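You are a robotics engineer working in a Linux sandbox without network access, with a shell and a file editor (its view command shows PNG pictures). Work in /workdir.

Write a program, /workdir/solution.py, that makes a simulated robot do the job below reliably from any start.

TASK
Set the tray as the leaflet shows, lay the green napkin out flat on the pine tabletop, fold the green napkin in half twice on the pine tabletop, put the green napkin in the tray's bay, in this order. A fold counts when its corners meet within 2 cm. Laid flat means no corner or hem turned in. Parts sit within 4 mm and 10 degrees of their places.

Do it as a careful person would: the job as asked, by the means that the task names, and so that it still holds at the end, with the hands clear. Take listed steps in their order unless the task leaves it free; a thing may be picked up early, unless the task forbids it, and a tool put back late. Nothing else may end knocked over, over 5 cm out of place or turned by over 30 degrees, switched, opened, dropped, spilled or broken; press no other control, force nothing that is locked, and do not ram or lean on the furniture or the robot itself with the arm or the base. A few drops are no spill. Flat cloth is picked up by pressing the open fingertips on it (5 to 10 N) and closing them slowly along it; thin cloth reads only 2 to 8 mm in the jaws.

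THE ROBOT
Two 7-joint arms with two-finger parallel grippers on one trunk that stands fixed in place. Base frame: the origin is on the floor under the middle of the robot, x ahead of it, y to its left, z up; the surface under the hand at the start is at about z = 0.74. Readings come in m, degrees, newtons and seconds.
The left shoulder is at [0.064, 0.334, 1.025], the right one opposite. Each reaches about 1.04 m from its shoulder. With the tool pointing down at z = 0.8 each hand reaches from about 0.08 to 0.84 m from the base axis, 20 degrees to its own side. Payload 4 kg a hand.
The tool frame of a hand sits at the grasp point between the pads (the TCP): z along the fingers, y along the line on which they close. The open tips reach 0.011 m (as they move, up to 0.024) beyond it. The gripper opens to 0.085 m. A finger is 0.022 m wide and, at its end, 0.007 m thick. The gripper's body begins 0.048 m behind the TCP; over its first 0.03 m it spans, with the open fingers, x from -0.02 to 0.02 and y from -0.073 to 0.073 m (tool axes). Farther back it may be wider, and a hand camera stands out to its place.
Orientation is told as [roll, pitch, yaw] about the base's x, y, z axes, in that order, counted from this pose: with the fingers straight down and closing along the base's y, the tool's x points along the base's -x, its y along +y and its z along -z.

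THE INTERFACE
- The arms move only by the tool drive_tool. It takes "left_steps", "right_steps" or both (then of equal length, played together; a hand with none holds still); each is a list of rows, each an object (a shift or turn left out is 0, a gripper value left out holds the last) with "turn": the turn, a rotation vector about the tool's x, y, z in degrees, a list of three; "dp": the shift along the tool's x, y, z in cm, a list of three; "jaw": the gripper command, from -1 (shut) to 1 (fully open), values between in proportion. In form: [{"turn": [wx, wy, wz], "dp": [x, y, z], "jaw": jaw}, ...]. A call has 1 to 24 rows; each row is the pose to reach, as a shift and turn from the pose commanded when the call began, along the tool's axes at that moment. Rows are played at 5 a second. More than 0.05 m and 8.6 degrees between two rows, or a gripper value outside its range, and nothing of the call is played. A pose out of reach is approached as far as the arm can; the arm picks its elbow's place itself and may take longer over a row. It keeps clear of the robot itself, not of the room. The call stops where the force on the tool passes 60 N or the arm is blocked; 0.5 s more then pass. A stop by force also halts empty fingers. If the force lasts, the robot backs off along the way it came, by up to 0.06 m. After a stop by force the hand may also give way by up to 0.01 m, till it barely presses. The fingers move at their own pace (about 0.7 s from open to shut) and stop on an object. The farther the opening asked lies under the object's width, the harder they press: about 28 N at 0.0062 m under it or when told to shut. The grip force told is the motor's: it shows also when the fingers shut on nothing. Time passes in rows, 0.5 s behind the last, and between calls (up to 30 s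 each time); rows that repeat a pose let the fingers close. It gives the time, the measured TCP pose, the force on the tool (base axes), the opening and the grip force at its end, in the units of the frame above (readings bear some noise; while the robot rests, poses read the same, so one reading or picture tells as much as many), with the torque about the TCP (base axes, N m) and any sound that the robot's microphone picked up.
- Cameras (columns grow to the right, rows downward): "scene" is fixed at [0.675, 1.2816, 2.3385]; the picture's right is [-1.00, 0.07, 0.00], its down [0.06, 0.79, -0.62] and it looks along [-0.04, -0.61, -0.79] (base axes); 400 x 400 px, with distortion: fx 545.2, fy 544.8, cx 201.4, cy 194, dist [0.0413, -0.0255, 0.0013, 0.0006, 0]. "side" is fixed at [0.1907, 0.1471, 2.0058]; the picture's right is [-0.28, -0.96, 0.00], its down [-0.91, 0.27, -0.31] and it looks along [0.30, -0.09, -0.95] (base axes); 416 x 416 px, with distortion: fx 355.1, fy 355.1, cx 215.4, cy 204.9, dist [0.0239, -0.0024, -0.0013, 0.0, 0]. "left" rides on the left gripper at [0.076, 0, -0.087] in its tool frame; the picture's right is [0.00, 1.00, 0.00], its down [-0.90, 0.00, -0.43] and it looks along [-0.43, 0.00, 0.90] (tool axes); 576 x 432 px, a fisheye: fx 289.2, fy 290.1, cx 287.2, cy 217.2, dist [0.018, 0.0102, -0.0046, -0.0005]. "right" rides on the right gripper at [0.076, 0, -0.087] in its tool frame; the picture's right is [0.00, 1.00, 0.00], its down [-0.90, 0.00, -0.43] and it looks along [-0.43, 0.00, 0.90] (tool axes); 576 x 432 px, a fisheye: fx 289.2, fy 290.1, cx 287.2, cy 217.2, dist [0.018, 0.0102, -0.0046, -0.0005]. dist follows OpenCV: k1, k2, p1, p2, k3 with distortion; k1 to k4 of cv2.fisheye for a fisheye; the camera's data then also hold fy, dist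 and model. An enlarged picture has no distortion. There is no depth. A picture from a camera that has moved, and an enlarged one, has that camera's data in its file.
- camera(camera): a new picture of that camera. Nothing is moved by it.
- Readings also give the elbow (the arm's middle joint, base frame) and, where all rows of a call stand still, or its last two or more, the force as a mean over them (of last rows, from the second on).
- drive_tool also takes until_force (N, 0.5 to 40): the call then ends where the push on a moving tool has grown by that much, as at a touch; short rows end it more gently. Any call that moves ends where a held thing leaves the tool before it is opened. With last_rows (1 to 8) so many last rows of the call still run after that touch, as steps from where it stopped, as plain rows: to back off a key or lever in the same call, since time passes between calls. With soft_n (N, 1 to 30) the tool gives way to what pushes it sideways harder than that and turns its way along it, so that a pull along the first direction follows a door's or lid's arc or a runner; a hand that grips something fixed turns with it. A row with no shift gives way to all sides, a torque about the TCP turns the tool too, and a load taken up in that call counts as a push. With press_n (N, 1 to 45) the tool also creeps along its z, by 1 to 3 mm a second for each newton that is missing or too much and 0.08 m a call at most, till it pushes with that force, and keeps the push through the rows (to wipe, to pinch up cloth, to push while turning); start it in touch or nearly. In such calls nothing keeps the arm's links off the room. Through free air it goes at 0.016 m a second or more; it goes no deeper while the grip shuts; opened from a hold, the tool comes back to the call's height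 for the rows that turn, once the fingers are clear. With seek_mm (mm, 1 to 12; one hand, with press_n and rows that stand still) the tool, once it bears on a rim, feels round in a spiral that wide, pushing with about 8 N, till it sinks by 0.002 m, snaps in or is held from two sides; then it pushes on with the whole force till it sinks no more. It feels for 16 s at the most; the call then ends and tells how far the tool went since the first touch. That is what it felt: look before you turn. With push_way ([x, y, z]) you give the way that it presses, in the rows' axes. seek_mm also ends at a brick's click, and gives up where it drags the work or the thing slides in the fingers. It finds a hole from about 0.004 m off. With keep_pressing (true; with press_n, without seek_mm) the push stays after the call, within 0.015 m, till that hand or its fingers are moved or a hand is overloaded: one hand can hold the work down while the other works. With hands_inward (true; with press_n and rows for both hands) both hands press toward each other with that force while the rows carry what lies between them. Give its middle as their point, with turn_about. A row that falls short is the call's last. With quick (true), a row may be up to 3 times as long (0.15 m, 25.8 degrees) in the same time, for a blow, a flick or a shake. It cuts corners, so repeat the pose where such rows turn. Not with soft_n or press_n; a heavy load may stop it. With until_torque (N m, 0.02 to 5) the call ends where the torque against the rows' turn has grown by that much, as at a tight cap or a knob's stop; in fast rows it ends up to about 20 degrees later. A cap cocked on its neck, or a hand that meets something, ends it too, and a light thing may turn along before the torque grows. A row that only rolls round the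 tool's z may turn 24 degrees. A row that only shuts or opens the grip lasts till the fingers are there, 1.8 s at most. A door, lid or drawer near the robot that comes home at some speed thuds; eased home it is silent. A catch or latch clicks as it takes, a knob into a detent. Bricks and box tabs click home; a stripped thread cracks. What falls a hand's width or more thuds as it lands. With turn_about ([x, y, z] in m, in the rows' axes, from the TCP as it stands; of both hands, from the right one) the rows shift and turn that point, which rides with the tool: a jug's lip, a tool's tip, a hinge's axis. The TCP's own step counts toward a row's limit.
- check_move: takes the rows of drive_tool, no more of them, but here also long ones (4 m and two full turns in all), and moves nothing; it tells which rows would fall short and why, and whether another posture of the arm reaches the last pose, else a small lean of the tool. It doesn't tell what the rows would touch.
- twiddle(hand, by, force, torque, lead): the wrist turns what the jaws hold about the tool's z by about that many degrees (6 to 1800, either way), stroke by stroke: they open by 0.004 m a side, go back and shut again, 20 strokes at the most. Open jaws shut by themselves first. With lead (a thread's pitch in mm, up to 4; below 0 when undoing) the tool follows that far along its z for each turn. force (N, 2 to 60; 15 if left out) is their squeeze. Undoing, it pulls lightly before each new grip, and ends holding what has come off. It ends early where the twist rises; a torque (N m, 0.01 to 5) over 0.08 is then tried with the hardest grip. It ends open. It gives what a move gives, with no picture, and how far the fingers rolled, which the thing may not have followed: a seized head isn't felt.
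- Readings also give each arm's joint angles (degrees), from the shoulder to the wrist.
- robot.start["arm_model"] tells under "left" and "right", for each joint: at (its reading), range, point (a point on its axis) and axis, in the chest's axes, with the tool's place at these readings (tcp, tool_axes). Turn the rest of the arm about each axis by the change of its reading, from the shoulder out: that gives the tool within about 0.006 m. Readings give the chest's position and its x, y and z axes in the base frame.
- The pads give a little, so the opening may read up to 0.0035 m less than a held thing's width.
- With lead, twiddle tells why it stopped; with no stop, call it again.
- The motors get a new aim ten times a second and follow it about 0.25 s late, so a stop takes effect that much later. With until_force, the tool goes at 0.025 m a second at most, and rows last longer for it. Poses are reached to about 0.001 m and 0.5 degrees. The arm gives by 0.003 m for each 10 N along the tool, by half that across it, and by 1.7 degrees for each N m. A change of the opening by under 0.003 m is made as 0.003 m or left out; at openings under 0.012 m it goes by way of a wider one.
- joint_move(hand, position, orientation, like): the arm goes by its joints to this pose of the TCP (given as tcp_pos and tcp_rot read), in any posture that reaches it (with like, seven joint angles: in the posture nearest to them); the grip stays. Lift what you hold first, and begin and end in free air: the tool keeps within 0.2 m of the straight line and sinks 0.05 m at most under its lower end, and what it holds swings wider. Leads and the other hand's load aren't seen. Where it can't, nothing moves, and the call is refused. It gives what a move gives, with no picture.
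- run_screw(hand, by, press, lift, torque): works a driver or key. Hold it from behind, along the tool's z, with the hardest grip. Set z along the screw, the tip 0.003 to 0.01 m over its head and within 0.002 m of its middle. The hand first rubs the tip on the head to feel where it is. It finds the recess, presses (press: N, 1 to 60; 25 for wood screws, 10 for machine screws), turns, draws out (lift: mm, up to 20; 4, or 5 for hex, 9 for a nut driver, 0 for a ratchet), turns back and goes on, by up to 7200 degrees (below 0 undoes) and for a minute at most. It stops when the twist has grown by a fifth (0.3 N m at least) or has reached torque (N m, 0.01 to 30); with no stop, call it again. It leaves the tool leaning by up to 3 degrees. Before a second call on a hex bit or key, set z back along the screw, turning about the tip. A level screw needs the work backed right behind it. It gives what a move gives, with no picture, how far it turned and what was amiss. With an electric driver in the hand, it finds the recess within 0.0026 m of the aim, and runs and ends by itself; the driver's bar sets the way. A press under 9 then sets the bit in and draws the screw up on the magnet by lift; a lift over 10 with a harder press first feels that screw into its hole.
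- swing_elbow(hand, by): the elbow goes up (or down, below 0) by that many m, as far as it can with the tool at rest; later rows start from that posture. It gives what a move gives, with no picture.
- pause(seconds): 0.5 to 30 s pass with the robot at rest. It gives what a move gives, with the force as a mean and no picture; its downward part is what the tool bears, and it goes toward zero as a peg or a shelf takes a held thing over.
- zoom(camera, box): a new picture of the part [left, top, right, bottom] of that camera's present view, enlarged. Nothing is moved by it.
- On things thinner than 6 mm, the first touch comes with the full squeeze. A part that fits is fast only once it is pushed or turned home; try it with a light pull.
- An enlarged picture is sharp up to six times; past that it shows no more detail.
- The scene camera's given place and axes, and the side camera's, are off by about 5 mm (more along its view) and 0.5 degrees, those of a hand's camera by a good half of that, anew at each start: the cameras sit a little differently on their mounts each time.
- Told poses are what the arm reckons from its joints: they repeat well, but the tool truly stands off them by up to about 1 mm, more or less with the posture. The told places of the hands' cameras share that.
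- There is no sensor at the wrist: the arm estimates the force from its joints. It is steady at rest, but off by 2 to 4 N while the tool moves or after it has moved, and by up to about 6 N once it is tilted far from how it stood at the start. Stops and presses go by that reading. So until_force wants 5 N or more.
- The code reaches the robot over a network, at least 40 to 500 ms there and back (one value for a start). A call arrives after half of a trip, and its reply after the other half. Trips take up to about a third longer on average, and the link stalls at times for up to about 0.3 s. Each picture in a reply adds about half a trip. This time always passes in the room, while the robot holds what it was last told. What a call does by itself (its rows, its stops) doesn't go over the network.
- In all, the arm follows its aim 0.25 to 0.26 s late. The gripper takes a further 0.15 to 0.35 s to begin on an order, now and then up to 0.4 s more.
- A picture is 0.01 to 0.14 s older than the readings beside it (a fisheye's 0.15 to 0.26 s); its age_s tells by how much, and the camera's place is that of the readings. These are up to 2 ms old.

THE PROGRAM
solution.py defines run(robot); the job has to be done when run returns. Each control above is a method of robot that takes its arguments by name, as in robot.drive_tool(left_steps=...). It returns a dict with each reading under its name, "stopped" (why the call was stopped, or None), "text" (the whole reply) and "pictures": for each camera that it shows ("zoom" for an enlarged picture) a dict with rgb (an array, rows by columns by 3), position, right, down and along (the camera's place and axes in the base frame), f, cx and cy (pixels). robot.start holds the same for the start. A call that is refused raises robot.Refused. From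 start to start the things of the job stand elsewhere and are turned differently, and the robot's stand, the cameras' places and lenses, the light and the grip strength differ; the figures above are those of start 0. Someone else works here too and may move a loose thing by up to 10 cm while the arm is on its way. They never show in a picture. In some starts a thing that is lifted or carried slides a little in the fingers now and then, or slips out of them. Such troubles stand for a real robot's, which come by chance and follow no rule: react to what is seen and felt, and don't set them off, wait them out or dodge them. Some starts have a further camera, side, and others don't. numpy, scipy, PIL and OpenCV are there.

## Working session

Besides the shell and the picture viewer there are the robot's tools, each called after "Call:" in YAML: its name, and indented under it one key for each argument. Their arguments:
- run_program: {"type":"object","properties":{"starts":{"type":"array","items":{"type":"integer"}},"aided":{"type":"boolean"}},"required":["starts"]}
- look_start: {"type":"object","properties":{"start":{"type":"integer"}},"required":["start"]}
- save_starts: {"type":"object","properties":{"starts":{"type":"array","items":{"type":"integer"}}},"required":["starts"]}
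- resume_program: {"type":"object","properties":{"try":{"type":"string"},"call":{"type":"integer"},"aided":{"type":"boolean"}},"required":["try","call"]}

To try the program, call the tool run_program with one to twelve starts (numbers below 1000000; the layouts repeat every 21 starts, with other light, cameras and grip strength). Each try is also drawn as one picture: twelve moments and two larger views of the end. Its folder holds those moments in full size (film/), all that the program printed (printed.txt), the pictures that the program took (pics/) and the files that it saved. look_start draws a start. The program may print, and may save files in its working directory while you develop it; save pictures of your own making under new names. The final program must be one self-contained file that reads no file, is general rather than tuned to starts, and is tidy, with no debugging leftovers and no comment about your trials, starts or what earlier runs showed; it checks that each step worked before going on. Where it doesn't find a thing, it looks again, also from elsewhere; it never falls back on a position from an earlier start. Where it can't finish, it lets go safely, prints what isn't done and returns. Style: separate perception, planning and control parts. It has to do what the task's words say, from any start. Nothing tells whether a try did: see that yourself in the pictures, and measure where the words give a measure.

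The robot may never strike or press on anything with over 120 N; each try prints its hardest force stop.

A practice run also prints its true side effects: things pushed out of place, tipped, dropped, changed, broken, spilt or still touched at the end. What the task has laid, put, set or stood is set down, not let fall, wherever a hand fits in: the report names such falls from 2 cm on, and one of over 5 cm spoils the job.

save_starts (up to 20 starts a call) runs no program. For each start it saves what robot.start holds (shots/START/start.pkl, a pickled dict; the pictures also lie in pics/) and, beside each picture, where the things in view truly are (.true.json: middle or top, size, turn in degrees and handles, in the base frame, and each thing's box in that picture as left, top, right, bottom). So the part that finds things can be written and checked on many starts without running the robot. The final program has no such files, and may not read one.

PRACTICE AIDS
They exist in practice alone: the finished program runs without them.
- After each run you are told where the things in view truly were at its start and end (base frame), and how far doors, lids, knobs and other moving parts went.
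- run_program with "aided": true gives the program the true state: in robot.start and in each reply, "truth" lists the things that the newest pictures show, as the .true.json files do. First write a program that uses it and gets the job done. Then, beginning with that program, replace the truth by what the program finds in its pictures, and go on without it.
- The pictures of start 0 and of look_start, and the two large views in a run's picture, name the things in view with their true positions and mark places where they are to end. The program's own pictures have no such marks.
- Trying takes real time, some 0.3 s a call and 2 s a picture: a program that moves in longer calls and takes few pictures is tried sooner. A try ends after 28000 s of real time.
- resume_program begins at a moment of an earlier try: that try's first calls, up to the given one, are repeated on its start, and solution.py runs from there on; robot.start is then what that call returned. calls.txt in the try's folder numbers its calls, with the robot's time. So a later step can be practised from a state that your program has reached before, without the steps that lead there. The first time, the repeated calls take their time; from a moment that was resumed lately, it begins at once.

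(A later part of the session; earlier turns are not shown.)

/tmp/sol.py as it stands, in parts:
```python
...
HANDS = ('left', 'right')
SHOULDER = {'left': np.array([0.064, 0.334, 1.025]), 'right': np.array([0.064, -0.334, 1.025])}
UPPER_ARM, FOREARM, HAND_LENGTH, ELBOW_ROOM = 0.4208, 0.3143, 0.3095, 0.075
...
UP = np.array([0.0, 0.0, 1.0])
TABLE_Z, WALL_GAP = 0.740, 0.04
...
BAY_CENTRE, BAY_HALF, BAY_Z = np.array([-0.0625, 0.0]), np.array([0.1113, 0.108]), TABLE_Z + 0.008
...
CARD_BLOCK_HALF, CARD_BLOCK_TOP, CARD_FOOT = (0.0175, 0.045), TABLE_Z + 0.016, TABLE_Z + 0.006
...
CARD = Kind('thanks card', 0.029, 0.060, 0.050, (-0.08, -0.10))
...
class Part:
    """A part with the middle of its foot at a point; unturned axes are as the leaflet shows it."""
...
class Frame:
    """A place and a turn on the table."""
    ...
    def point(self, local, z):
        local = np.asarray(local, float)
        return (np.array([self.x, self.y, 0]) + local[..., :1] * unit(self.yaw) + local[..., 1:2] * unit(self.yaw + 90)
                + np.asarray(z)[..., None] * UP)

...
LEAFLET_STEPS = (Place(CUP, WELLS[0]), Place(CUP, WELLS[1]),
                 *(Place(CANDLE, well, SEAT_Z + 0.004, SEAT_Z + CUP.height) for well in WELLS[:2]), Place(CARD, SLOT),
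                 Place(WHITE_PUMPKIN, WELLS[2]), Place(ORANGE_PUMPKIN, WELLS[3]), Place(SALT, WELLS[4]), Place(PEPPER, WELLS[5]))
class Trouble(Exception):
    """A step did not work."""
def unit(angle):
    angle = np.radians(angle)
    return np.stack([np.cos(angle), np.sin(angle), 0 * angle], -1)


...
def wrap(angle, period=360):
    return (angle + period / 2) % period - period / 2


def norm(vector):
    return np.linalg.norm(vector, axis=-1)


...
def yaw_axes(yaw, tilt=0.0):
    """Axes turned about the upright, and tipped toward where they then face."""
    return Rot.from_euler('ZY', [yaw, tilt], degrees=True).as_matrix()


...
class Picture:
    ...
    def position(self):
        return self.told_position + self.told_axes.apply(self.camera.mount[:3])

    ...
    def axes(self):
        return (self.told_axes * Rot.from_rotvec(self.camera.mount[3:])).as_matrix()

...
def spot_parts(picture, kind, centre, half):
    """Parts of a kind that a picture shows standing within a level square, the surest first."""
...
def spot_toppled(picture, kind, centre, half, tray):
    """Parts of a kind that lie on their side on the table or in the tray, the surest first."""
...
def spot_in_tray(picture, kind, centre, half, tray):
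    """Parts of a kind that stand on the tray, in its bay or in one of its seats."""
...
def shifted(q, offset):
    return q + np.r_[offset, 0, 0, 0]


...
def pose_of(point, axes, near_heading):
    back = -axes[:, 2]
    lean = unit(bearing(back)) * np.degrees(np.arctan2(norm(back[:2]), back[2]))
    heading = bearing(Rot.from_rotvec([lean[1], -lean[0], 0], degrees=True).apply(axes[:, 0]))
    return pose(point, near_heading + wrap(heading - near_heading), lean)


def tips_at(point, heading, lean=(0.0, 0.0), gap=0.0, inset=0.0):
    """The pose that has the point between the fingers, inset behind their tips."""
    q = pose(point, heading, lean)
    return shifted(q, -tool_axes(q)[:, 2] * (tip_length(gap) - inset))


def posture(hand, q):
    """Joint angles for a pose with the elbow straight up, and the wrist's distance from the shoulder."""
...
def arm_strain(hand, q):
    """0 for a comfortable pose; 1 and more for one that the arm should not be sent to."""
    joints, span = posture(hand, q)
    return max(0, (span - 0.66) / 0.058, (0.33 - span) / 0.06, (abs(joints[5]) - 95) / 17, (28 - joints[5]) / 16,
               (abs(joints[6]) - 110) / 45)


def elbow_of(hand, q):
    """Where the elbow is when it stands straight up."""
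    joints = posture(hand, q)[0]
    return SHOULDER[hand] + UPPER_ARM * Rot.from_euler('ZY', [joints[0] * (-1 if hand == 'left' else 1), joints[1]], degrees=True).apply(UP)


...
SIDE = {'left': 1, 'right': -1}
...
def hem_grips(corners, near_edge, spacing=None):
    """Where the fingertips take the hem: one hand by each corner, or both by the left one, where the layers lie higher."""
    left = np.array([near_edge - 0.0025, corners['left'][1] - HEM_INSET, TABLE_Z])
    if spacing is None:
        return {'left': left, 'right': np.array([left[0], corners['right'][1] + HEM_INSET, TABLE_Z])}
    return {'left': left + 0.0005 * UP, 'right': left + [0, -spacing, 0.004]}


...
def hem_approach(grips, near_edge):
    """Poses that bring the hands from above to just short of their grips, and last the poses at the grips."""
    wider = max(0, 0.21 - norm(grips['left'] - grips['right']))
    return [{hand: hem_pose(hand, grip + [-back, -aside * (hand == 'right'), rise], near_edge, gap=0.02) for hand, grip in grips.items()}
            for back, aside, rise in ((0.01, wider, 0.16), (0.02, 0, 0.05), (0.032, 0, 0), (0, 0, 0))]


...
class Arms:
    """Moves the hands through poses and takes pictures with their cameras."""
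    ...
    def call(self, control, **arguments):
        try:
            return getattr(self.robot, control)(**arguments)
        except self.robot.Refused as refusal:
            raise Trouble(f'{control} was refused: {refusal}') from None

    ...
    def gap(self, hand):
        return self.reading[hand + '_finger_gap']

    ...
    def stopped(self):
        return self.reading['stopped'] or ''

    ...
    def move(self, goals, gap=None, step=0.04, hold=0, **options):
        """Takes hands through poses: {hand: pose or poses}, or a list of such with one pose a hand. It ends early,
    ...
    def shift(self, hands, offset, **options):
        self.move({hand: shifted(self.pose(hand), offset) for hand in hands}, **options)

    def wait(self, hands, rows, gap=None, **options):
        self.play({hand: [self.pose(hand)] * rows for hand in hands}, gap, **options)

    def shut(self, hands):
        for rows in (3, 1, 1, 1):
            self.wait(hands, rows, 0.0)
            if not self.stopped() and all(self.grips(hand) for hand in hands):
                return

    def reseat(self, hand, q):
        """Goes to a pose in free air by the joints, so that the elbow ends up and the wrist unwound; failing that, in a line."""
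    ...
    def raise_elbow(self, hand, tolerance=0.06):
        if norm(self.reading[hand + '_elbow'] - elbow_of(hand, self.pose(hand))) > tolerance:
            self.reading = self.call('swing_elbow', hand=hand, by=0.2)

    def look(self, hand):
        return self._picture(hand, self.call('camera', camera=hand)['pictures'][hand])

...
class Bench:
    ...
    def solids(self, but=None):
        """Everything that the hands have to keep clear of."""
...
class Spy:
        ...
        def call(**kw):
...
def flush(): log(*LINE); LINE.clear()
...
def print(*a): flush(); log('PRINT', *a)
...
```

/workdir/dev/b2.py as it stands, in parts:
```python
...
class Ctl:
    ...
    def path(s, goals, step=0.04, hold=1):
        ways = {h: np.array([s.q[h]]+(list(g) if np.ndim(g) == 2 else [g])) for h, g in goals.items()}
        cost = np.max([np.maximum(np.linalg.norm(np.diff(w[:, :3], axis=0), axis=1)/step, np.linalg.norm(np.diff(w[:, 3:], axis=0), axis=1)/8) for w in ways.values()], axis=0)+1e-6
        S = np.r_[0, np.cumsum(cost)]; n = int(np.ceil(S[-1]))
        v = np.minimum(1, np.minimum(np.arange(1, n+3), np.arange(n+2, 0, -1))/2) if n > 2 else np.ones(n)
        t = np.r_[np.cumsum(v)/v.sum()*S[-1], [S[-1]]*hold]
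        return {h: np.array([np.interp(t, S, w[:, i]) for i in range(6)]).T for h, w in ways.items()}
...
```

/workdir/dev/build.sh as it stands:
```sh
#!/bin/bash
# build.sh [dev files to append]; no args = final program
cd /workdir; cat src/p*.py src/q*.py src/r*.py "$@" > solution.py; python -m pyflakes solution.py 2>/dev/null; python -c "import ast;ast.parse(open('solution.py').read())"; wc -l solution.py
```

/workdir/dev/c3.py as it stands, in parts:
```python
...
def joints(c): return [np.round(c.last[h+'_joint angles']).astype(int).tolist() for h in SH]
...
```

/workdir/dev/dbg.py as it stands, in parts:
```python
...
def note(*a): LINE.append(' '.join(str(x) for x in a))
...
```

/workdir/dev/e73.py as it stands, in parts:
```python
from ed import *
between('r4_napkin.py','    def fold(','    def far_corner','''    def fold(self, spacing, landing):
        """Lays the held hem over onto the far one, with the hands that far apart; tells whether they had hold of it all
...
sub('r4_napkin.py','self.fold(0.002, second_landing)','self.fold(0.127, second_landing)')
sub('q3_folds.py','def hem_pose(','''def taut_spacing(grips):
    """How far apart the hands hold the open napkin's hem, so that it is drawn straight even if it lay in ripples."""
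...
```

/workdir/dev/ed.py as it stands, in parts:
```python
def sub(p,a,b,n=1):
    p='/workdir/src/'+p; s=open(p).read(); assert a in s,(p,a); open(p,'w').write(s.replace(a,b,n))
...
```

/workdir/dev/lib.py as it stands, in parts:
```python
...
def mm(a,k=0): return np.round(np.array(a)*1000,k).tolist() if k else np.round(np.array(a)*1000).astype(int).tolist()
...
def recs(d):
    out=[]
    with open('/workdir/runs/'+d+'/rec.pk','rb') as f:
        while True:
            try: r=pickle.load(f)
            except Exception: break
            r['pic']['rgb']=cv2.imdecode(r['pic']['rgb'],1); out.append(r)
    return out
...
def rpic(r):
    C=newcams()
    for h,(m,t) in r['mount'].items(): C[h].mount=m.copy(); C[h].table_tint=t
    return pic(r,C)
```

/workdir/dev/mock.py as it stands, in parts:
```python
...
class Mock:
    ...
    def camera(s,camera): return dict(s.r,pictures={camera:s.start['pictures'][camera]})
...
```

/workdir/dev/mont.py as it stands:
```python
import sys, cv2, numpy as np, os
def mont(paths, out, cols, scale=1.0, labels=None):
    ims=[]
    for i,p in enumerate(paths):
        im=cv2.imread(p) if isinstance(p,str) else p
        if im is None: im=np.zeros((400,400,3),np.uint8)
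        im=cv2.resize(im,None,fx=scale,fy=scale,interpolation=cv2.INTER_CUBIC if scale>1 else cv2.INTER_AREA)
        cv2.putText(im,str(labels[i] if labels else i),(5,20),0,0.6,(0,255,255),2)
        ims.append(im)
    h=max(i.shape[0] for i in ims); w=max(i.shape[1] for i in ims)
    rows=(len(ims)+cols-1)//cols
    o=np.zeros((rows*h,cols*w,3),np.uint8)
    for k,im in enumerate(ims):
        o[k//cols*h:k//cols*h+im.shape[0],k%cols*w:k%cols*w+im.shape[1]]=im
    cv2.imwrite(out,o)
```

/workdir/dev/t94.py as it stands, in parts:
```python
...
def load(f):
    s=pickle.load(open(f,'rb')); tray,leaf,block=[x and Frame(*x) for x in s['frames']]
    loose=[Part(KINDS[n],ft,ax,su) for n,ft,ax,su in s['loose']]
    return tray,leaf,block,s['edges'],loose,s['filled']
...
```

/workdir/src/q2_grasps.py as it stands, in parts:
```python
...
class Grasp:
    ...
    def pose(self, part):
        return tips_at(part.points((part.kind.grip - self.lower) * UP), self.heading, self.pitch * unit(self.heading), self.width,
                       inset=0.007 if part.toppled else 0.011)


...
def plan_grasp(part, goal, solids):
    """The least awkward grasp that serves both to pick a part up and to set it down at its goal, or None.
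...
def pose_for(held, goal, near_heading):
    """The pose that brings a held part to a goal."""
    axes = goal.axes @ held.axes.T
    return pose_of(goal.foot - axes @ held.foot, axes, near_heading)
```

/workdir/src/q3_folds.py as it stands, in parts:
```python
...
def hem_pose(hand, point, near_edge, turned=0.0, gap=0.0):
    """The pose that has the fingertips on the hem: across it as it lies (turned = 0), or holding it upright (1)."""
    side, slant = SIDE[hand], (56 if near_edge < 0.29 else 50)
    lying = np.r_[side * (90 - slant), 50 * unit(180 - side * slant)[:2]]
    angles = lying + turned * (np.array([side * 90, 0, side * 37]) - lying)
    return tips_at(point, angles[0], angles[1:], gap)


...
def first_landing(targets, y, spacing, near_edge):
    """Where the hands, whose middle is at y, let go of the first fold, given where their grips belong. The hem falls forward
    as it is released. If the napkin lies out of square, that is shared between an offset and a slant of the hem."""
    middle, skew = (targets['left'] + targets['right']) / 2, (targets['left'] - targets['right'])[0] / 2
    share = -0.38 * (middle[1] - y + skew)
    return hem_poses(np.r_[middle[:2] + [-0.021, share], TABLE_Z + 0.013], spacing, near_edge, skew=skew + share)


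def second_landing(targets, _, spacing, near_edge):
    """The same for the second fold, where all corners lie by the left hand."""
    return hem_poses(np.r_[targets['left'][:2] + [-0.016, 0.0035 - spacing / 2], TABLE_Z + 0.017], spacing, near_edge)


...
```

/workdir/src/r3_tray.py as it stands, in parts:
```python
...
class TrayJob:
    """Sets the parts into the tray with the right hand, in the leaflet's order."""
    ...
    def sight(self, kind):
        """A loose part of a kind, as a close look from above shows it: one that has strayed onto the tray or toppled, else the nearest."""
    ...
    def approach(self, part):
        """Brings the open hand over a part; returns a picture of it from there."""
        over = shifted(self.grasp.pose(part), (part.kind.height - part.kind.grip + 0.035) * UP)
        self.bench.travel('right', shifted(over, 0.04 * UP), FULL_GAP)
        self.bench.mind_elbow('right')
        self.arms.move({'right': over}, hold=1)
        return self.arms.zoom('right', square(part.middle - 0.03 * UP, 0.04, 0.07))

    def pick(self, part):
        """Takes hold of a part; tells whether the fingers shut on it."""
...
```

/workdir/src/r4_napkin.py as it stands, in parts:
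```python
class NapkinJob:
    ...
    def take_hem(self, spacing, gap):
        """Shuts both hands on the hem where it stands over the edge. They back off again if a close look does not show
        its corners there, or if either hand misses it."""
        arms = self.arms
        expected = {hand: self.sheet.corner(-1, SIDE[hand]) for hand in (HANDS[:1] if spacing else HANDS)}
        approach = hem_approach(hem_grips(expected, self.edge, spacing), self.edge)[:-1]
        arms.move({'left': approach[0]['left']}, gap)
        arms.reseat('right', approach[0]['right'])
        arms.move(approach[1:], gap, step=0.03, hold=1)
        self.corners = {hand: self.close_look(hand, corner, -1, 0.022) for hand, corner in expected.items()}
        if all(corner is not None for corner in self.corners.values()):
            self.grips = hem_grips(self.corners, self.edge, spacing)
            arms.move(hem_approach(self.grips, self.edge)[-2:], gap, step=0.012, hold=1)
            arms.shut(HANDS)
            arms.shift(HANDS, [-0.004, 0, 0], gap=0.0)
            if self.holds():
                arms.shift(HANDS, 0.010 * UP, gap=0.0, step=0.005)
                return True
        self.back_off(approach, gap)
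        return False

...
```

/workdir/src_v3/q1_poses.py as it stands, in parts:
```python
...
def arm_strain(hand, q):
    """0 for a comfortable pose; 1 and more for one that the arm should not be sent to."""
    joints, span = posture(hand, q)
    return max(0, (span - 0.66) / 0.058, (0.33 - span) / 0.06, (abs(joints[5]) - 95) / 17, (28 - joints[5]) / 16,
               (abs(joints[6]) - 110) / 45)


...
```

```bash
cd /workdir/dev; python -c "
import pickle;d=pickle.load(open('../runs/051_start2278/state_266.pk','rb'));print(d['edges'],d['heading'])"; cat > x4.py <<'E'

np.set_printoptions(precision=3, suppress=True, linewidth=200)
SL = [56]
def hem_pose(hand, point, near_edge, turned=0.0, gap=0.0):
    side, slant = SIDE[hand], SL[0] if hand == 'right' else 56
    lying = np.r_[side * (90 - slant), 50 * unit(180 - side * slant)[:2]]
    angles = lying + turned * (np.array([side * 90, 0, side * 37]) - lying)
    return tips_at(point, angles[0], angles[1:], gap)
def run(robot):
    a = Arms(robot); a.heading = {'left': 40., 'right': -60.}
    out = open('log.txt', 'w')
    for edge, sl, y in ((.2675, 56, .49), (.265, 56, .49), (.262, 56, .49), (.265, 56, .52), (.262, 60, .49), (.262, 60, .52), (.256, 60, .52), (.25, 60, .52), (.25, 63, .52)):
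        SL[0] = sl
        ap = hem_approach(hem_grips({'left': np.array([edge, y+.017, TABLE_Z])}, edge, .125), edge)[:-1]
        a.move({'left': ap[0]['left']})
        a.reseat('right', ap[0]['right']); t = a.reading['time']; j0 = np.round(a.reading['right_joint angles']).astype(int).tolist()
        try: a.move(ap[1:], .04, step=.03, hold=1)
        except Trouble as e: out.write(str(e)[:80]+'\n')
        r = a.reading; out.write(f"{edge} {sl} {y} {r['right_tcp_pos']} {j0[:3]} -> {np.round(r['right_joint angles']).astype(int).tolist()} {r['right_elbow']} {r['time']-t:.1f}\n"); out.flush()
        if abs(r['right_joint angles'][2]) > 30:
            out.write(r['text'][-300:]+'\n')
            a.reading = r = a.call('swing_elbow', hand='right', by=.4); out.write(f"   swing {r['right_tcp_pos']} {np.round(r['right_joint angles']).astype(int).tolist()} {r['right_elbow']}\n")
        a.move(ap[1::-1], step=.03)
        a.reseat('right', pose([edge + 0.15, -0.10, 0.97], -60, (0, -15)))
E
cd ..; dev/build.sh dev/x4.py
```

```text
(np.float64(0.267486321421447), np.float64(-0.450516392202985)) {'left': np.float64(-0.021020868161755857), 'right': np.float64(-59.89696099034094)}
2046 solution.py
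```

Call:
resume_program:
  try: "051_start2278"
  call: 280

```text
start 2278: the program ran to its end; ended at 655 s after 45 calls; force stops 0; side effects: none; picture: runs/054_start2278/film.png
truly, at the start (base frame, m): copper cup middle [0.397, -0.332, 0.76], turned 167.0 degrees; copper cup middle [0.792, -0.293, 0.76], turned 160.0 degrees; salt shaker middle [0.331, -0.376, 0.769], turned 50.0 degrees; pepper shaker middle [0.354, -0.221, 0.769], turned -115.0 degrees; mini white pumpkin middle [0.669, -0.36, 0.76], turned -26.0 degrees; mini orange pumpkin middle [0.487, -0.212, 0.761], turned -82.0 degrees; thanks card middle [0.692, -0.256, 0.776], turned -82.0 degrees; votive candle middle [0.567, -0.215, 0.774], turned -94.0 degrees; votive candle middle [0.424, -0.267, 0.774], turned -180.0 degrees; green napkin middle [0.455, 0.392, 0.74], its own corners [[0.33, 0.617, 0.741], [0.246, 0.276, 0.719], [0.573, 0.177, 0.741], [0.667, 0.518, 0.741]], 100% lying open; pine tabletop top [0.59, 0.15, 0.74], turned -90.0 degrees; tray's bay top [0.434, -0.02, 0.748], turned -90.0 degrees; guest tray middle [0.495, -0.02, 0.753], turned -90.0 degrees; tray leaflet middle [0.793, 0.101, 0.873], turned -91.0 degrees; card block middle [0.692, -0.256, 0.748], turned -82.0 degrees
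truly, at the end (base frame, m): copper cup middle [0.633, 0.054, 0.776], turned 167.0 degrees; copper cup middle [0.634, -0.095, 0.776], turned 161.0 degrees; salt shaker middle [0.576, 0.06, 0.785], turned 55.0 degrees; pepper shaker middle [0.575, -0.1, 0.785], turned -116.0 degrees; mini white pumpkin middle [0.574, 0.006, 0.776], turned -90.0 degrees; mini orange pumpkin middle [0.574, -0.047, 0.777], turned -90.0 degrees; thanks card middle [0.637, -0.021, 0.786], turned -90.0 degrees; votive candle middle [0.634, -0.095, 0.794], turned -94.0 degrees; votive candle middle [0.634, 0.054, 0.794], turned -180.0 degrees; green napkin middle [0.43, 0.421, 0.742], its own corners [[0.258, 0.507, 0.742], [0.601, 0.5, 0.743], [0.604, 0.502, 0.741], [0.253, 0.504, 0.739]], 51% lying open; pine tabletop top [0.59, 0.15, 0.74], turned -90.0 degrees; tray's bay top [0.434, -0.02, 0.748], turned -90.0 degrees; guest tray middle [0.495, -0.02, 0.753], turned -90.0 degrees; card block middle [0.692, -0.256, 0.748], turned -82.0 degrees
```

```bash
cd /workdir; cat runs/054_*/log.txt
```

```text
0.2675 56 0.49 [0.223, 0.3469, 0.7623] [81, 32, -1] -> [82, 58, -6, 98, -50, -35, -62] [0.112, 0.023, 1.248] 2.6
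0.265 56 0.49 [0.2209, 0.3468, 0.7581] [82, 32, -1] -> [82, 59, -6, 99, -49, -35, -63] [0.1119, 0.025, 1.2449] 2.6
0.262 56 0.49 [0.2173, 0.3469, 0.7595] [82, 32, -1] -> [83, 58, -6, 99, -50, -35, -62] [0.1078, 0.0248, 1.2461] 2.6
0.265 56 0.52 [0.2205, 0.3772, 0.7598] [82, 35, -1] -> [84, 60, -5, 92, -56, -32, -56] [0.1051, 0.0322, 1.235] 2.6
0.262 60 0.49 [0.2186, 0.3462, 0.7592] [80, 32, -2] -> [80, 58, -7, 100, -41, -35, -66] [0.1239, 0.0219, 1.2471] 2.7
0.262 60 0.52 [0.2186, 0.3756, 0.7597] [80, 34, -1] -> [81, 60, -7, 94, -47, -31, -59] [0.121, 0.0279, 1.2381] 2.6
0.256 60 0.52 [0.213, 0.376, 0.7595] [81, 34, -1] -> [82, 60, -6, 94, -48, -32, -59] [0.1141, 0.0291, 1.2379] 2.6
the right hand fell short of its goal: out of reach
0.25 60 0.52 [0.2104, 0.3762, 0.7768] [82, 34, -1] -> [83, 57, -5, 95, -50, -30, -58] [0.109, 0.0212, 1.252] 2.2
0.25 63 0.52 [0.2067, 0.3758, 0.7591] [81, 34, -1] -> [81, 59, -6, 95, -42, -31, -62] [0.119, 0.027, 1.24] 2.6
```

```bash
cd /workdir/dev; cat > t100.py <<'E'
from lib import *
rows=[]
for d in sorted(glob.glob('/workdir/runs/049_*')+glob.glob('/workdir/runs/05[01]_*')+glob.glob('/workdir/runs/041_*')):
    if not os.path.exists(d+'/rec.pk'): continue
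    with open(d+'/rec.pk','rb') as f:
        while True:
            try: r=pickle.load(f)
            except Exception: break
            if r['tag'] in('hem','near','pre'): continue
            h=r['cam']; st=r['st']; axes=Rot.from_euler('xyz',st[h+'_tcp_rot'],degrees=True).as_matrix()*[-1,1,-1]
            q=pose_of(np.array(st[h+'_tcp_pos']),axes,0); w=q[:3]-HAND_LENGTH*axes[:,2]-SHOULDER[h]
            rows.append((norm(w[:2]),h,d[-13:],r['tag'],np.round(w,2),round(posture(h,q)[0][1]),np.round(st[h+'_joint angles'])[:3],mm(np.array(st[h+'_elbow'])-elbow_of(h,q))))
rows.sort(key=lambda r:r[0])
for h in HANDS:
    R=[r for r in rows if r[1]==h]; print(h,len(R),np.percentile([r[0] for r in R],[0,1,2,5,10,25]))
    for r in R[:40:2 if h=='right' else 8]: print('  %.3f'%r[0],*r[2:])
E
python t100.py
```

```text
left 442 [0.0782 0.1086 0.1326 0.177  0.2149 0.28  ]
  0.078 051_start2278 cal [ 0.01 -0.08  0.26] -32 [ -1. -43. -21.] [-261, -222, -52]
  0.133 049_start2243 cal [ 0.07 -0.12  0.26] -21 [  0. -28. -30.] [-129, -130, -22]
  0.166 049_start2235 cal [ 0.08 -0.15  0.26] -16 [  2. -22. -37.] [-113, -93, -17]
  0.179 051_start2280 survey [0.16 0.08 0.21] -8 [-15.  -8.  12.] [-7, 15, 0]
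  0.200 051_start2282 cal [ 0.12 -0.16  0.26] -10 [ -1. -13. -40.] [-60, -58, -6]
right 2256 [0.0507 0.1745 0.2185 0.2478 0.2852 0.3589]
  0.051 051_start2276 look coppcup [ 0.02 -0.05  0.27] -38 [-20. -39.  11.] [-146, -144, -8]
  0.062 049_start2237 search [ 0.05 -0.04  0.27] -35 [ 12. -38.  15.] [-66, -204, -14]
  0.063 /041_start410 search [ 0.05 -0.04  0.26] -35 [ 13. -38.  15.] [-61, -200, -14]
  0.066 051_start2275 look coppcup [ 0.07 -0.    0.29] -36 [  7. -35.   4.] [2, -38, 2]
  0.077 051_start2268 look thancar [-0.06  0.05  0.29] -33 [ 65. -43. -18.] [-297, -113, -46]
  0.083 050_start2255 search [ 0.06 -0.06  0.27] -31 [ -9. -33.  15.] [-82, -125, -8]
  0.090 049_start2238 search [ 0.03 -0.08  0.29] -31 [  3. -41.  24.] [-207, -222, -42]
  0.092 050_start2238 search [ 0.03 -0.09  0.29] -30 [  4. -41.  25.] [-208, -221, -43]
  0.143 051_start2274 look coppcup [ 0.12 -0.08  0.27] -20 [-19. -20.  10.] [-19, -34, 1]
  0.153 050_start2238 search [ 0.13 -0.07  0.27] -18 [-69. -20. -26.] [54, 74, -5]
  0.157 051_start2272 look saltsha [ 0.13 -0.08  0.29] -19 [-41. -18.  -5.] [9, 13, 2]
  0.173 /041_start419 search [ 0.17 -0.02  0.26] -15 [ -3. -14.   4.] [0, -9, 1]
  0.176 051_start2272 search [ 0.17 -0.02  0.26] -14 [ -3. -14.   5.] [-1, -10, 1]
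  0.176 /041_start417 look votican [ 0.16 -0.08  0.24] -12 [ -8. -12.  16.] [-13, -28, -1]
  0.177 /041_start417 look votican [ 0.16 -0.08  0.24] -12 [-62. -12. -27.] [25, 43, -2]
  0.179 /041_start417 look votican [ 0.16 -0.08  0.24] -12 [-158.   14. -136.] [-22, -56, -3]
  0.184 050_start2247 search [ 0.18 -0.05  0.26] -13 [-11. -12.   5.] [-3, -11, 1]
  0.184 051_start2268 search [ 0.18 -0.05  0.26] -13 [-10. -12.   5.] [-2, -11, 1]
  0.195 050_start2247 search [0.18 0.08 0.26] -11 [  8. -11. -11.] [-7, 20, 0]
  0.201 /041_start410 lost votican [0.19 0.05 0.27] -11 [ 42. -12.  23.] [12, -38, -1]
```

```bash
cd /workdir/dev; cat t93.py | head -40; for d in ../runs/051_*; do echo ${d##*start} $(grep -o 'FL dy [^J]*' $d/log.txt | cut -c1-50) $(grep -ho 'ERR1 [^t]*' $d/log.txt); done
```

```text
from lib import *
import re
def tn(r):
    o=[o for o in r['truth'] if o['name']=='green napkin']; return np.array(o[0]['own_corners']) if o else None
f=lambda a: str(mm(a)).replace(' ','')
rows=[]
for n in sys.argv[1:]:
  for d in sorted(glob.glob('/workdir/runs/%s_*'%n)):
    d=os.path.basename(d); R=recs(d); pre=[i for i,r in enumerate(R) if r['tag']=='pre' and r['cam']=='left']
    if len(pre)<2: continue
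    i=pre[0]; h=max(j for j in range(i) if R[j]['tag']=='hem'); H,N,P,Q=tn(R[h]),tn(R[i-1]),tn(R[i]),tn(R[i+1])
    t=open('/workdir/runs/'+d+'/log.txt').read(); m=re.search(r'FL dy (\S+) sk (\S+) cy (\S+) cs (\S+)',t); dy,sk,cy,cs=map(float,m.groups())
    def shape(C): return mm([(C[3,1]+C[2,1]-C[0,1]-C[1,1])/2,C[0,0]-C[1,0],C[3,0]-C[2,0]])
    e0,e1=(Q[3]-Q[0])[:2]*1000,(Q[2]-Q[1])[:2]*1000
    rows.append((dy,sk,cy,cs,*e0,*e1,int(n),*shape(H),*shape(N)))
    print(d[:3],d[-4:],'L%d'%(int(d.split('start')[1])%21),dy,sk,cy,cs,'H',shape(H),'N',shape(N),'lowshift',f((N-H)[3,:2]),f((N-H)[2,:2]),'E',np.round(e0).astype(int),np.round(e1).astype(int),'skewerr',round((e0[0]-e1[0])/2),'y',round((e0[1]+e1[1])/2))
pickle.dump(rows,open('f1.pk','wb'))
A=np.array(rows); dy,sk=A[:,0],A[:,1]; X=np.c_[dy-dy.mean(),sk-sk.mean(),A[:,8]==48,A[:,8]==49,A[:,8]==50]
for nm,y in (('skew',(A[:,4]-A[:,6])/2),('x',(A[:,4]+A[:,6])/2),('y',(A[:,5]+A[:,7])/2)):
    b=np.linalg.lstsq(X,y,rcond=None)[0]; print(nm,np.round(b,2),'res',round(np.std(y-X@b),1),'raw',round(y.std(),1))
2268
2269 FL dy -2.6 sk -4.6 cy 0.3 cs -1.7 ERR1 [4, 0, -1] [10, -3, -2]
2270 FL dy -8.2 sk -3.6 cy -3.6 cs 1.0 ERR1 [-3, 7, -1] [12, -2, -1]
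2271 FL dy -10.5 sk -4.0 cy -5.0 cs 1.4 ERR1 [-8, 4, 0] [15, -2, -2]
2272 FL dy -8.5 sk -6.8 cy -2.7 cs -1.0 ERR1 [-2, 1, 0] [13, -5, -2]
2274 FL dy -5.4 sk -4.2 cy -1.8 cs -0.6 ERR1 [-4, 7, -1] [14, -1, -1]
2275 FL dy 4.4 sk -9.1 cy 6.4 cs -7.2 ERR1 [7, 3, -1] [3, -5, -1]
2276 FL dy -7.7 sk -5.7 cy -2.5 cs -0.4 ERR1 [0, -2, -1] [11, -2, -1]
2278 FL dy -10.5 sk -1.5 cy -5.9 cs 3.2 ERR1 [-3, 6, -1] [3, -2, -2]
2280 FL dy -7.3 sk -2.8 cy -3.4 cs 1.0 ERR1 [2, 1, -1] [1, -7, -2]
2282 FL dy -2.6 sk -9.9 cy 2.2 cs -5.1 ERR1 [0, 3, -1] [10, -5, -1]
2284 FL dy -2.3 sk -6.7 cy 1.0 cs -3.3 ERR1 [2, 2, -1] [9, -4, -1]
```

```bash
cd /workdir/dev; sed -i 's/A\[:,8\]==50\]/A[:,8]==50,A[:,8]==51]/' t93.py; python t93.py 048 049 050 051
```

```text
048 2205 L0 -6.5 -6.9 -1.5 -2.4 H [-3, -4, -3] N [-5, -3, -9] lowshift [-98,-4] [-92,-4] E [-10  -3] [ 2 -7] skewerr -6 y -5
048 2206 L1 -1.6 -11.0 3.4 -6.5 H [1, -7, -8] N [-3, -13, -13] lowshift [-98,0] [-93,-1] E [-9 -3] [-1 -7] skewerr -4 y -5
048 2208 L3 -4.0 -7.8 1.0 -3.3 H [-1, -6, -6] N [-3, -6, -9] lowshift [-95,-3] [-92,-2] E [-11   0] [ 1 -7] skewerr -6 y -3
048 2209 L4 -13.0 0.8 -8.0 5.3 H [-6, 0, -1] N [-3, 12, 2] lowshift [-91,-6] [-94,-5] E [-11   3] [-1 -3] skewerr -5 y 0
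048 2212 L7 -4.0 -3.4 1.0 1.1 H [9, -9, -1] N [2, 2, 2] lowshift [-91,-7] [-94,-7] E [-5  2] [ 0 -3] skewerr -2 y -1
048 2213 L8 -6.2 -6.3 -1.2 -1.8 H [-6, -3, -2] N [-3, -4, -12] lowshift [-103,2] [-93,1] E [-13  -6] [ 2 -4] skewerr -8 y -5
048 2215 L10 -3.6 -7.7 1.4 -3.2 H [2, -6, -10] N [-3, -7, -5] lowshift [-89,-3] [-94,-3] E [-6 -2] [-3 -7] skewerr -2 y -4
048 2217 L12 -11.3 -2.4 -6.3 2.1 H [-5, -4, 0] N [-4, 4, -3] lowshift [-97,-6] [-94,-5] E [-7 -3] [ 2 -9] skewerr -5 y -6
048 2219 L14 -2.4 -7.4 2.6 -2.9 H [-1, -7, -6] N [-6, -6, -5] lowshift [-91,-1] [-92,-1] E [-7 -4] [ -4 -10] skewerr -2 y -7
048 2220 L15 -8.5 -3.8 -3.5 0.7 H [-4, -2, -3] N [-1, 2, -5] lowshift [-94,-3] [-92,-3] E [-8  3] [-1 -6] skewerr -3 y -1
048 2221 L16 -10.6 -1.0 -5.6 3.5 H [-5, -1, 0] N [-3, 9, 0] lowshift [-91,-3] [-91,-4] E [-8  1] [-2 -5] skewerr -3 y -2
048 2223 L18 -8.6 -2.7 -3.6 1.8 H [-4, -1, -3] N [-3, 3, -3] lowshift [-94,-2] [-94,-3] E [-7  0] [-2 -6] skewerr -3 y -3
049 2231 L5 -12.2 -3.9 -7.2 1.1 H [-6, 0, 3] N [-10, 1, -7] lowshift [-97,-5] [-87,-4] E [-11   0] [ 2 -7] skewerr -7 y -4
049 2232 L6 -4.8 -4.0 0.2 1.0 H [-1, -6, -5] N [-4, 1, 0] lowshift [-90,-2] [-95,-3] E [-1  4] [ 8 -6] skewerr -5 y -1
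049 2233 L7 -7.4 -3.9 -2.4 1.1 H [0, -3, 4] N [-6, -1, -5] lowshift [-100,-8] [-91,-6] E [-3 -1] [ 8 -7] skewerr -6 y -4
049 2235 L9 -9.3 -3.7 -4.3 1.3 H [-3, -5, -5] N [-8, 2, -2] lowshift [-91,-4] [-94,-6] E [-4  2] [ 8 -5] skewerr -6 y -1
049 2237 L11 -3.2 -8.5 1.8 -3.5 H [-4, -3, -1] N [-4, 2, -12] lowshift [-101,1] [-90,1] E [-9 -1] [ 7 -6] skewerr -8 y -4
049 2239 L13 -8.1 -5.0 -3.1 0.0 H [-3, -2, -3] N [-7, 0, -4] lowshift [-88,-4] [-87,-4] E [ 0 -1] [ 2 -7] skewerr -1 y -4
049 2242 L16 -4.5 -9.3 0.5 -4.3 H [-1, -4, -6] N [-2, 1, -14] lowshift [-99,-2] [-91,-1] E [-2  0] [ 8 -7] skewerr -5 y -4
049 2243 L17 -8.1 -3.8 -3.1 1.2 H [-4, -1, -5] N [-6, 0, -5] lowshift [-88,-3] [-88,-3] E [-5  0] [ 1 -8] skewerr -3 y -4
049 2245 L19 -3.7 -6.6 1.3 -1.6 H [-3, -7, -2] N [-3, 0, -3] lowshift [-93,0] [-92,0] E [-1  1] [10 -6] skewerr -5 y -3
049 2246 L20 -10.0 -6.0 -5.0 -1.0 H [-5, -3, 0] N [-6, 1, -10] lowshift [-97,-2] [-87,-1] E [-11   2] [ 7 -5] skewerr -9 y -2
050 2228 L2 -7.7 -7.2 -3.2 -2.2 H [-3, -6, -2] N [-8, 3, -6] lowshift [-98,-5] [-94,-4] E [-1 -4] [ 6 -8] skewerr -4 y -6
050 2231 L5 -9.5 -5.4 -5.0 -0.4 H [0, -6, -7] N [-14, 0, -2] lowshift [-95,-8] [-100,-8] E [-1 -1] [  4 -13] skewerr -3 y -7
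050 2238 L12 -3.6 -4.1 0.9 0.9 H [1, -8, -5] N [-2, 1, -2] lowshift [-90,-2] [-93,-3] E [1 2] [ 8 -6] skewerr -4 y -2
050 2242 L16 -7.3 -4.3 -2.8 0.7 H [0, -4, -9] N [-4, 2, -3] lowshift [-87,-3] [-93,-4] E [-4  6] [ 5 -3] skewerr -5 y 2
050 2247 L0 -7.5 -1.7 -3.0 3.3 H [0, -8, -7] N [-10, 0, 3] lowshift [-93,-8] [-103,-8] E [ 1 -6] [ -5 -14] skewerr 3 y -10
050 2248 L1 -12.2 -3.0 -7.7 2.0 H [-2, -4, -5] N [-14, -1, -2] lowshift [-95,-7] [-98,-8] E [-4 -3] [ 5 -8] skewerr -5 y -6
050 2250 L3 -1.2 -9.5 3.3 -4.5 H [-1, -3, -6] N [-6, 0, -13] lowshift [-96,3] [-89,3] E [ 1 -2] [  4 -18] skewerr -2 y -10
050 2251 L4 -6.9 -4.5 -2.4 0.5 H [-1, -5, -6] N [-4, 1, -2] lowshift [-93,-2] [-97,-3] E [0 0] [ 3 -6] skewerr -2 y -3
050 2255 L8 -13.1 -4.9 -8.6 0.1 H [-6, -1, -1] N [-12, 0, -8] lowshift [-99,-5] [-92,-7] E [-11   2] [15 -2] skewerr -13 y 0
050 2261 L14 -3.3 -5.8 1.2 -0.8 H [-3, -5, -3] N [-4, -1, -7] lowshift [-96,0] [-92,-1] E [ 1 -3] [  5 -10] skewerr -2 y -7
051 2269 L1 -2.6 -4.6 0.3 -1.7 H [-2, -5, -4] N [-1, -1, -4] lowshift [-92,0] [-92,0] E [4 0] [10 -3] skewerr -3 y -2
051 2270 L2 -8.2 -3.6 -3.6 1.0 H [-4, -1, -5] N [-4, 0, -6] lowshift [-96,-2] [-95,-1] E [-3  7] [12 -2] skewerr -8 y 3
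051 2271 L3 -10.5 -4.0 -5.0 1.4 H [-5, -2, 0] N [-7, 0, -9] lowshift [-101,-3] [-92,-2] E [-8  4] [15 -2] skewerr -12 y 1
051 2272 L4 -8.5 -6.8 -2.7 -1.0 H [-4, -3, -1] N [-6, -1, -10] lowshift [-102,-2] [-93,-2] E [-2  1] [13 -5] skewerr -7 y -2
051 2274 L6 -5.4 -4.2 -1.8 -0.6 H [-3, -4, -4] N [-5, 0, -8] lowshift [-98,0] [-94,0] E [-4  7] [14 -1] skewerr -9 y 3
051 2275 L7 4.4 -9.1 6.4 -7.2 H [13, -9, -3] N [8, 0, -3] lowshift [-92,-6] [-92,-7] E [7 3] [ 3 -5] skewerr 2 y -1
051 2276 L8 -7.7 -5.7 -2.5 -0.4 H [-2, -3, -8] N [-7, 1, -4] lowshift [-86,-5] [-90,-5] E [ 0 -2] [11 -2] skewerr -6 y -2
051 2278 L10 -10.5 -1.5 -5.9 3.2 H [-2, -2, -7] N [-9, -1, 1] lowshift [-89,-7] [-97,-7] E [-3  6] [ 3 -2] skewerr -3 y 2
051 2280 L12 -7.3 -2.8 -3.4 1.0 H [-3, -3, -4] N [-4, 2, -2] lowshift [-91,-1] [-93,-1] E [2 1] [ 1 -7] skewerr 1 y -3
051 2282 L14 -2.6 -9.9 2.2 -5.1 H [-4, -7, -1] N [0, -1, -13] lowshift [-102,4] [-90,3] E [0 3] [10 -5] skewerr -5 y -1
051 2284 L16 -2.3 -6.7 1.0 -3.3 H [-3, -3, -4] N [0, 0, -8] lowshift [-94,4] [-90,3] E [2 2] [ 9 -4] skewerr -4 y -1
skew [ 0.75  0.78 -4.09 -4.82 -3.03 -5.49] res 2.3 raw 3.1
x [ 0.23  0.03 -4.54  0.82  1.78  4.12] res 1.7 raw 3.9
y [-0.05  0.29 -3.66 -2.85 -4.93 -0.17] res 2.2 raw 2.9
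```

```bash
cd /workdir/dev; python - <<'E'
from ed import *
sub('q3_folds.py',"side, slant = SIDE[hand], (56 if near_edge < 0.29 else 50)","side, slant = SIDE[hand], (60 if near_edge < 0.29 else 50)")
sub('q3_folds.py',"middle[:2] + [-0.021, share]","middle[:2] + [-0.016, share]")
sub('q3_folds.py',"[-0.016, 0.0035 - spacing / 2]","[-0.016, 0.006 - spacing / 2]")
sub('q1_poses.py',"""               (abs(joints[6]) - 110) / 45)""","""               (abs(joints[6]) - 110) / 45, -joints[1] / 18)""")
sub('r4_napkin.py',"""            arms.shut(HANDS)
""","""            arms.raise_elbow('right', 0.15)
            arms.shut(HANDS)
""")
E
python - <<'E'
from lib import *
R=recs('051_start2268')
for o in R[29]['truth']:
    if 'card' in o['name']: print(o)
for i in range(29,43):
    r=R[i]; p=rpic(r); tray=Frame(.5445,-.169,0.1)
    A=np.c_[r['pic']['right'],r['pic']['down'],r['pic']['along']]; ray=A@[(288-r['pic']['cx'])/r['pic']['f'],(288-r['pic']['cy'])/r['pic']['f'],1]; c=p.position+ray*(TABLE_Z+.03-p.position[2])/ray[2]; c[2]=TABLE_Z
    a=spot_parts(p,CARD,np.r_[c[:2],CARD_FOOT],.135); b=spot_in_tray(p,CARD,c,.135,tray); t=spot_toppled(p,CARD,c,.135,tray)
    print(i,mm(c[:2]),[[(mm(x.foot),round(x.yaw),round(x.support,2)) for x in l] for l in (a,b,t)])
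E
```

```text
{'name': 'thanks card', 'centre': [0.694, -0.378, 0.782], 'size': [0.058, 0.002, 0.06], 'yaw': -85.0, 'tilt': 14, 'foot_top_z': [0.746, 0.818]}
{'name': 'card block', 'centre': [0.695, -0.387, 0.748], 'size': [0.09, 0.035, 0.016], 'yaw': -85.0, 'tilt': 0, 'foot_top_z': [0.74, 0.756]}
29 [688, -323] [[], [], []]
30 [677, -178] [[], [], []]
31 [712, -172] [[], [], []]
32 [460, -422] [[], [], []]
33 [633, -430] [[], [], []]
34 [825, -435] [[], [], []]
35 [426, -204] [[], [], []]
36 [634, -180] [[], [], []]
37 [826, -175] [[], [], []]
38 [430, -492] [[], [], []]
39 [555, -492] [[], [], []]
40 [733, -491] [[], [], []]
41 [874, -491] [[], [], []]
42 [433, -304] [[([407, -283, 746], -90, 0.89), ([439, -291, 746], 90, 0.82)], [([372, -255, 748], 0, 0.85)], []]
```

```bash
cd /workdir/dev; cat > x5.py <<'E'

def _x5(s):
    b, a = s.bench, s.arms; s.place = LEAFLET_STEPS[4]; b.filled = []
    part = s.sight(CARD); s.grasp = plan_grasp(part, s.place.part(b.tray), b.solids(but=part)); s.goal_yaw = 0
    s.approach(part); s.pick(part); a.shift(['right'], .09*UP)
    def truth():
        SPY.r.camera(camera='left'); o = [o for o in SPY.r.camera(camera='scene').get('truth', []) + SPY.r.camera(camera='right').get('truth', []) if o['name'] == CARD.name]; return o[0]
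    bay = b.tray.point(BAY_CENTRE, BAY_Z)
    q = pose_for(s.held, Part(CARD, bay+[.03, 0, .012], yaw_axes(0, -35)), 0)
    a.move({'right': [shifted(q, .07*UP), q]}, hold=1); a.wait(['right'], 4, .075); a.shift(['right'], .08*UP)
    for pitch, force in ((0, 6), (12, 6), (22, 6), (30, 6), (22, 10), (38, 6)):
        o = truth(); note('card', o['centre'], o['yaw'], o['tilt'])
        if o['tilt'] < 80: break
        top = 180+wrap(o['yaw']+90-180, 180); c = np.array(o['centre']); h = top-360*(top > 170)*0
        h = wrap(top); h = h-360 if h > 0 else h
        q = tips_at(np.r_[(c+.018*unit(top))[:2], BAY_Z], h, pitch*unit(h), .065); q = shifted(q, .011*np.sin(np.radians(pitch))*UP-0.011*unit(h)*(pitch > 0))
        note('pitch', pitch, 'strain', round(arm_strain('right', q), 2))
        a.move({'right': [shifted(q, .06*UP), shifted(q, .006*UP)]}, .065, hold=2)
        a.move({'right': shifted(q, -.006*UP)}, step=.002, until_force=force); note('z', mm(a.pose('right')[2]-q[2], 1), 'F', a.reading['right_force'])
        a.shut(['right']); note('gap', a.gap('right'), 'F', a.reading['right_force'])
        a.shift(['right'], .05*UP, step=.01, hold=1); note('lift', a.gap('right'), a.stopped()[:30]); o = truth(); note(o['centre'], o['tilt'])
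        if a.gap('right') > .05:
            p0 = a.pose('right'); p1 = shifted(p0, .04*UP); p1[4:] = ((pitch-50)*unit(h))[:2]
            try: a.move({'right': p1}, hold=1)
            except Trouble: pass
            o = truth(); note('turned', a.gap('right'), o['centre'], o['tilt']); SPY.tag = 'x'; a.look('right')
            a.move({'right': [p0, shifted(q, .004*UP)]}, step=.02, hold=1)
        a.wait(['right'], 3, .075); a.shift(['right'], .08*UP); flush()
    raise Trouble('done')
TrayJob.run = _x5
E
cd ..; dev/build.sh dev/dbg.py dev/x5.py
```

```text
2150 solution.py
```

Call:
run_program:
  starts: [2272]
  aided: true

```text
start 2272: the program ran to its end; ended at 197 s after 145 calls; force stops 0; side effects: none; picture: runs/055_start2272/film.png
truly, at the start (base frame, m): copper cup middle [0.613, -0.301, 0.76], turned -59.0 degrees; copper cup middle [0.857, -0.32, 0.76], turned -33.0 degrees; salt shaker middle [0.444, -0.464, 0.769], turned 171.0 degrees; pepper shaker middle [0.366, -0.33, 0.769], turned 50.0 degrees; mini white pumpkin middle [0.547, -0.476, 0.76], turned -44.0 degrees; mini orange pumpkin middle [0.486, -0.309, 0.761], turned -113.0 degrees; thanks card middle [0.756, -0.336, 0.776], turned -69.0 degrees; votive candle middle [0.707, -0.45, 0.774], turned -124.0 degrees; votive candle middle [0.622, -0.435, 0.774], turned -94.0 degrees; green napkin middle [0.51, 0.252, 0.74], its own corners [[0.333, 0.439, 0.741], [0.328, 0.085, 0.741], [0.678, 0.073, 0.741], [0.684, 0.426, 0.741]], 100% lying open; pine tabletop top [0.64, 0.05, 0.74], turned -90.0 degrees; tray's bay top [0.484, -0.12, 0.748], turned -90.0 degrees; guest tray middle [0.545, -0.12, 0.753], turned -90.0 degrees; card block middle [0.756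, -0.336, 0.748], turned -69.0 degrees
truly, at the end (base frame, m): copper cup middle [0.613, -0.301, 0.76], turned -59.0 degrees; copper cup middle [0.857, -0.32, 0.76], turned -33.0 degrees; salt shaker middle [0.444, -0.464, 0.769], turned 171.0 degrees; pepper shaker middle [0.366, -0.33, 0.769], turned 50.0 degrees; mini white pumpkin middle [0.547, -0.476, 0.76], turned -44.0 degrees; mini orange pumpkin middle [0.486, -0.309, 0.761], turned -113.0 degrees; thanks card middle [0.48, -0.123, 0.749], turned -89.0 degrees; votive candle middle [0.707, -0.45, 0.774], turned -124.0 degrees; votive candle middle [0.622, -0.435, 0.774], turned -94.0 degrees; green napkin middle [0.51, 0.252, 0.74], its own corners [[0.333, 0.439, 0.741], [0.328, 0.085, 0.741], [0.678, 0.073, 0.741], [0.684, 0.426, 0.741]], 100% lying open; pine tabletop top [0.64, 0.05, 0.74], turned -90.0 degrees; tray's bay top [0.484, -0.12, 0.748], turned -90.0 degrees; guest tray middle [0.545, -0.12, 0.753], turned -90.0 degrees; card block middle [0.756, -0.336, 0.748], turned -69.0 degrees; tray leaflet middle [0.841, 0.002, 0.873], turned -91.0 degrees
```

```bash
cd /workdir; cat runs/055_*/log.txt | cut -c1-600
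```

```text
start 2272 tray [544, -120] 0.2 leaf [200, -87] edges [-225, -429] [1, 4, 2, 2, 6, -4] [-1, 1, -1, -3, 7, -5]
  stop 45  stopped in row 5 (right hand): the held thing left the tool; the comma
E46 E64 E26 search3 coppc8,votic10,thanc10,coppc6,oranp8,votic10,whitp10,salts9,pepps9 look 1.0 [0, 1, 0, 0] g21/-10/-21  gap 0.058  card [0.476, -0.12, 0.749] -90.0 90 pitch 0 strain 2.19 z 0.6 F [-0.7, -0.9, -0.1] gap 0.0 F [-0.6, -2.5, 14.3] lift 0.0 stopped in row 5 (right hand): [0.476, -0.121, 0.749] 90
card [0.476, -0.121, 0.749] -89.0 90 pitch 12 strain 2.72 z 0.3 F [-0.8, 0.3, 0.0] gap 0.058 F [-2.9, 0.2, 2.4] lift 0.058  [0.476, -0.121, 0.797] 90 turned 0.058 [0.457, -0.121, 0.835] 40
card [0.477, -0.121, 0.749] -89.0 90 pitch 22 strain 2.54 z 0.5 F [-1.2, -1.7, -0.3] gap 0.058 F [-2.1, 1.1, 4.0] lift 0.058  [0.477, -0.121, 0.797] 90 turned 0.058 [0.456, -0.121, 0.835] 40
card [0.477, -0.122, 0.749] -89.0 90 pitch 30 strain 3.23 z 0.2 F [-2.6, 0.5, -1.4] gap 0.058 F [-1.9, 0.2, 3.4] lift 0.058  [0.478, -0.122, 0.797] 90 turned 0.058 [0.455, -0.122, 0.832] 39
card [0.478, -0.122, 0.749] -89.0 90 pitch 22 strain 2.54 z 0.4 F [-1.8, 0.4, 0.5] gap 0.058 F [-3.5, -0.4, 5.2] lift 0.058  [0.479, -0.122, 0.796] 90 turned 0.058 [0.457, -0.123, 0.833] 40
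card [0.48, -0.122, 0.749] -89.0 90 pitch 38 strain 4.12 z 0.4 F [-1.8, 0.0, 0.4] gap 0.058 F [-1.1, -0.6, 3.9] lift 0.058  [0.481, -0.121, 0.798] 90 turned 0.058 [0.458, -0.122, 0.831] 40
TROUBLE done
PRINT Stopped because done. Not done: setting the tray, laying the napkin flat, the first fold, the second fold, putting the napkin in the bay.
end t 196.8 cpu 12 elbow y -0.4942
```

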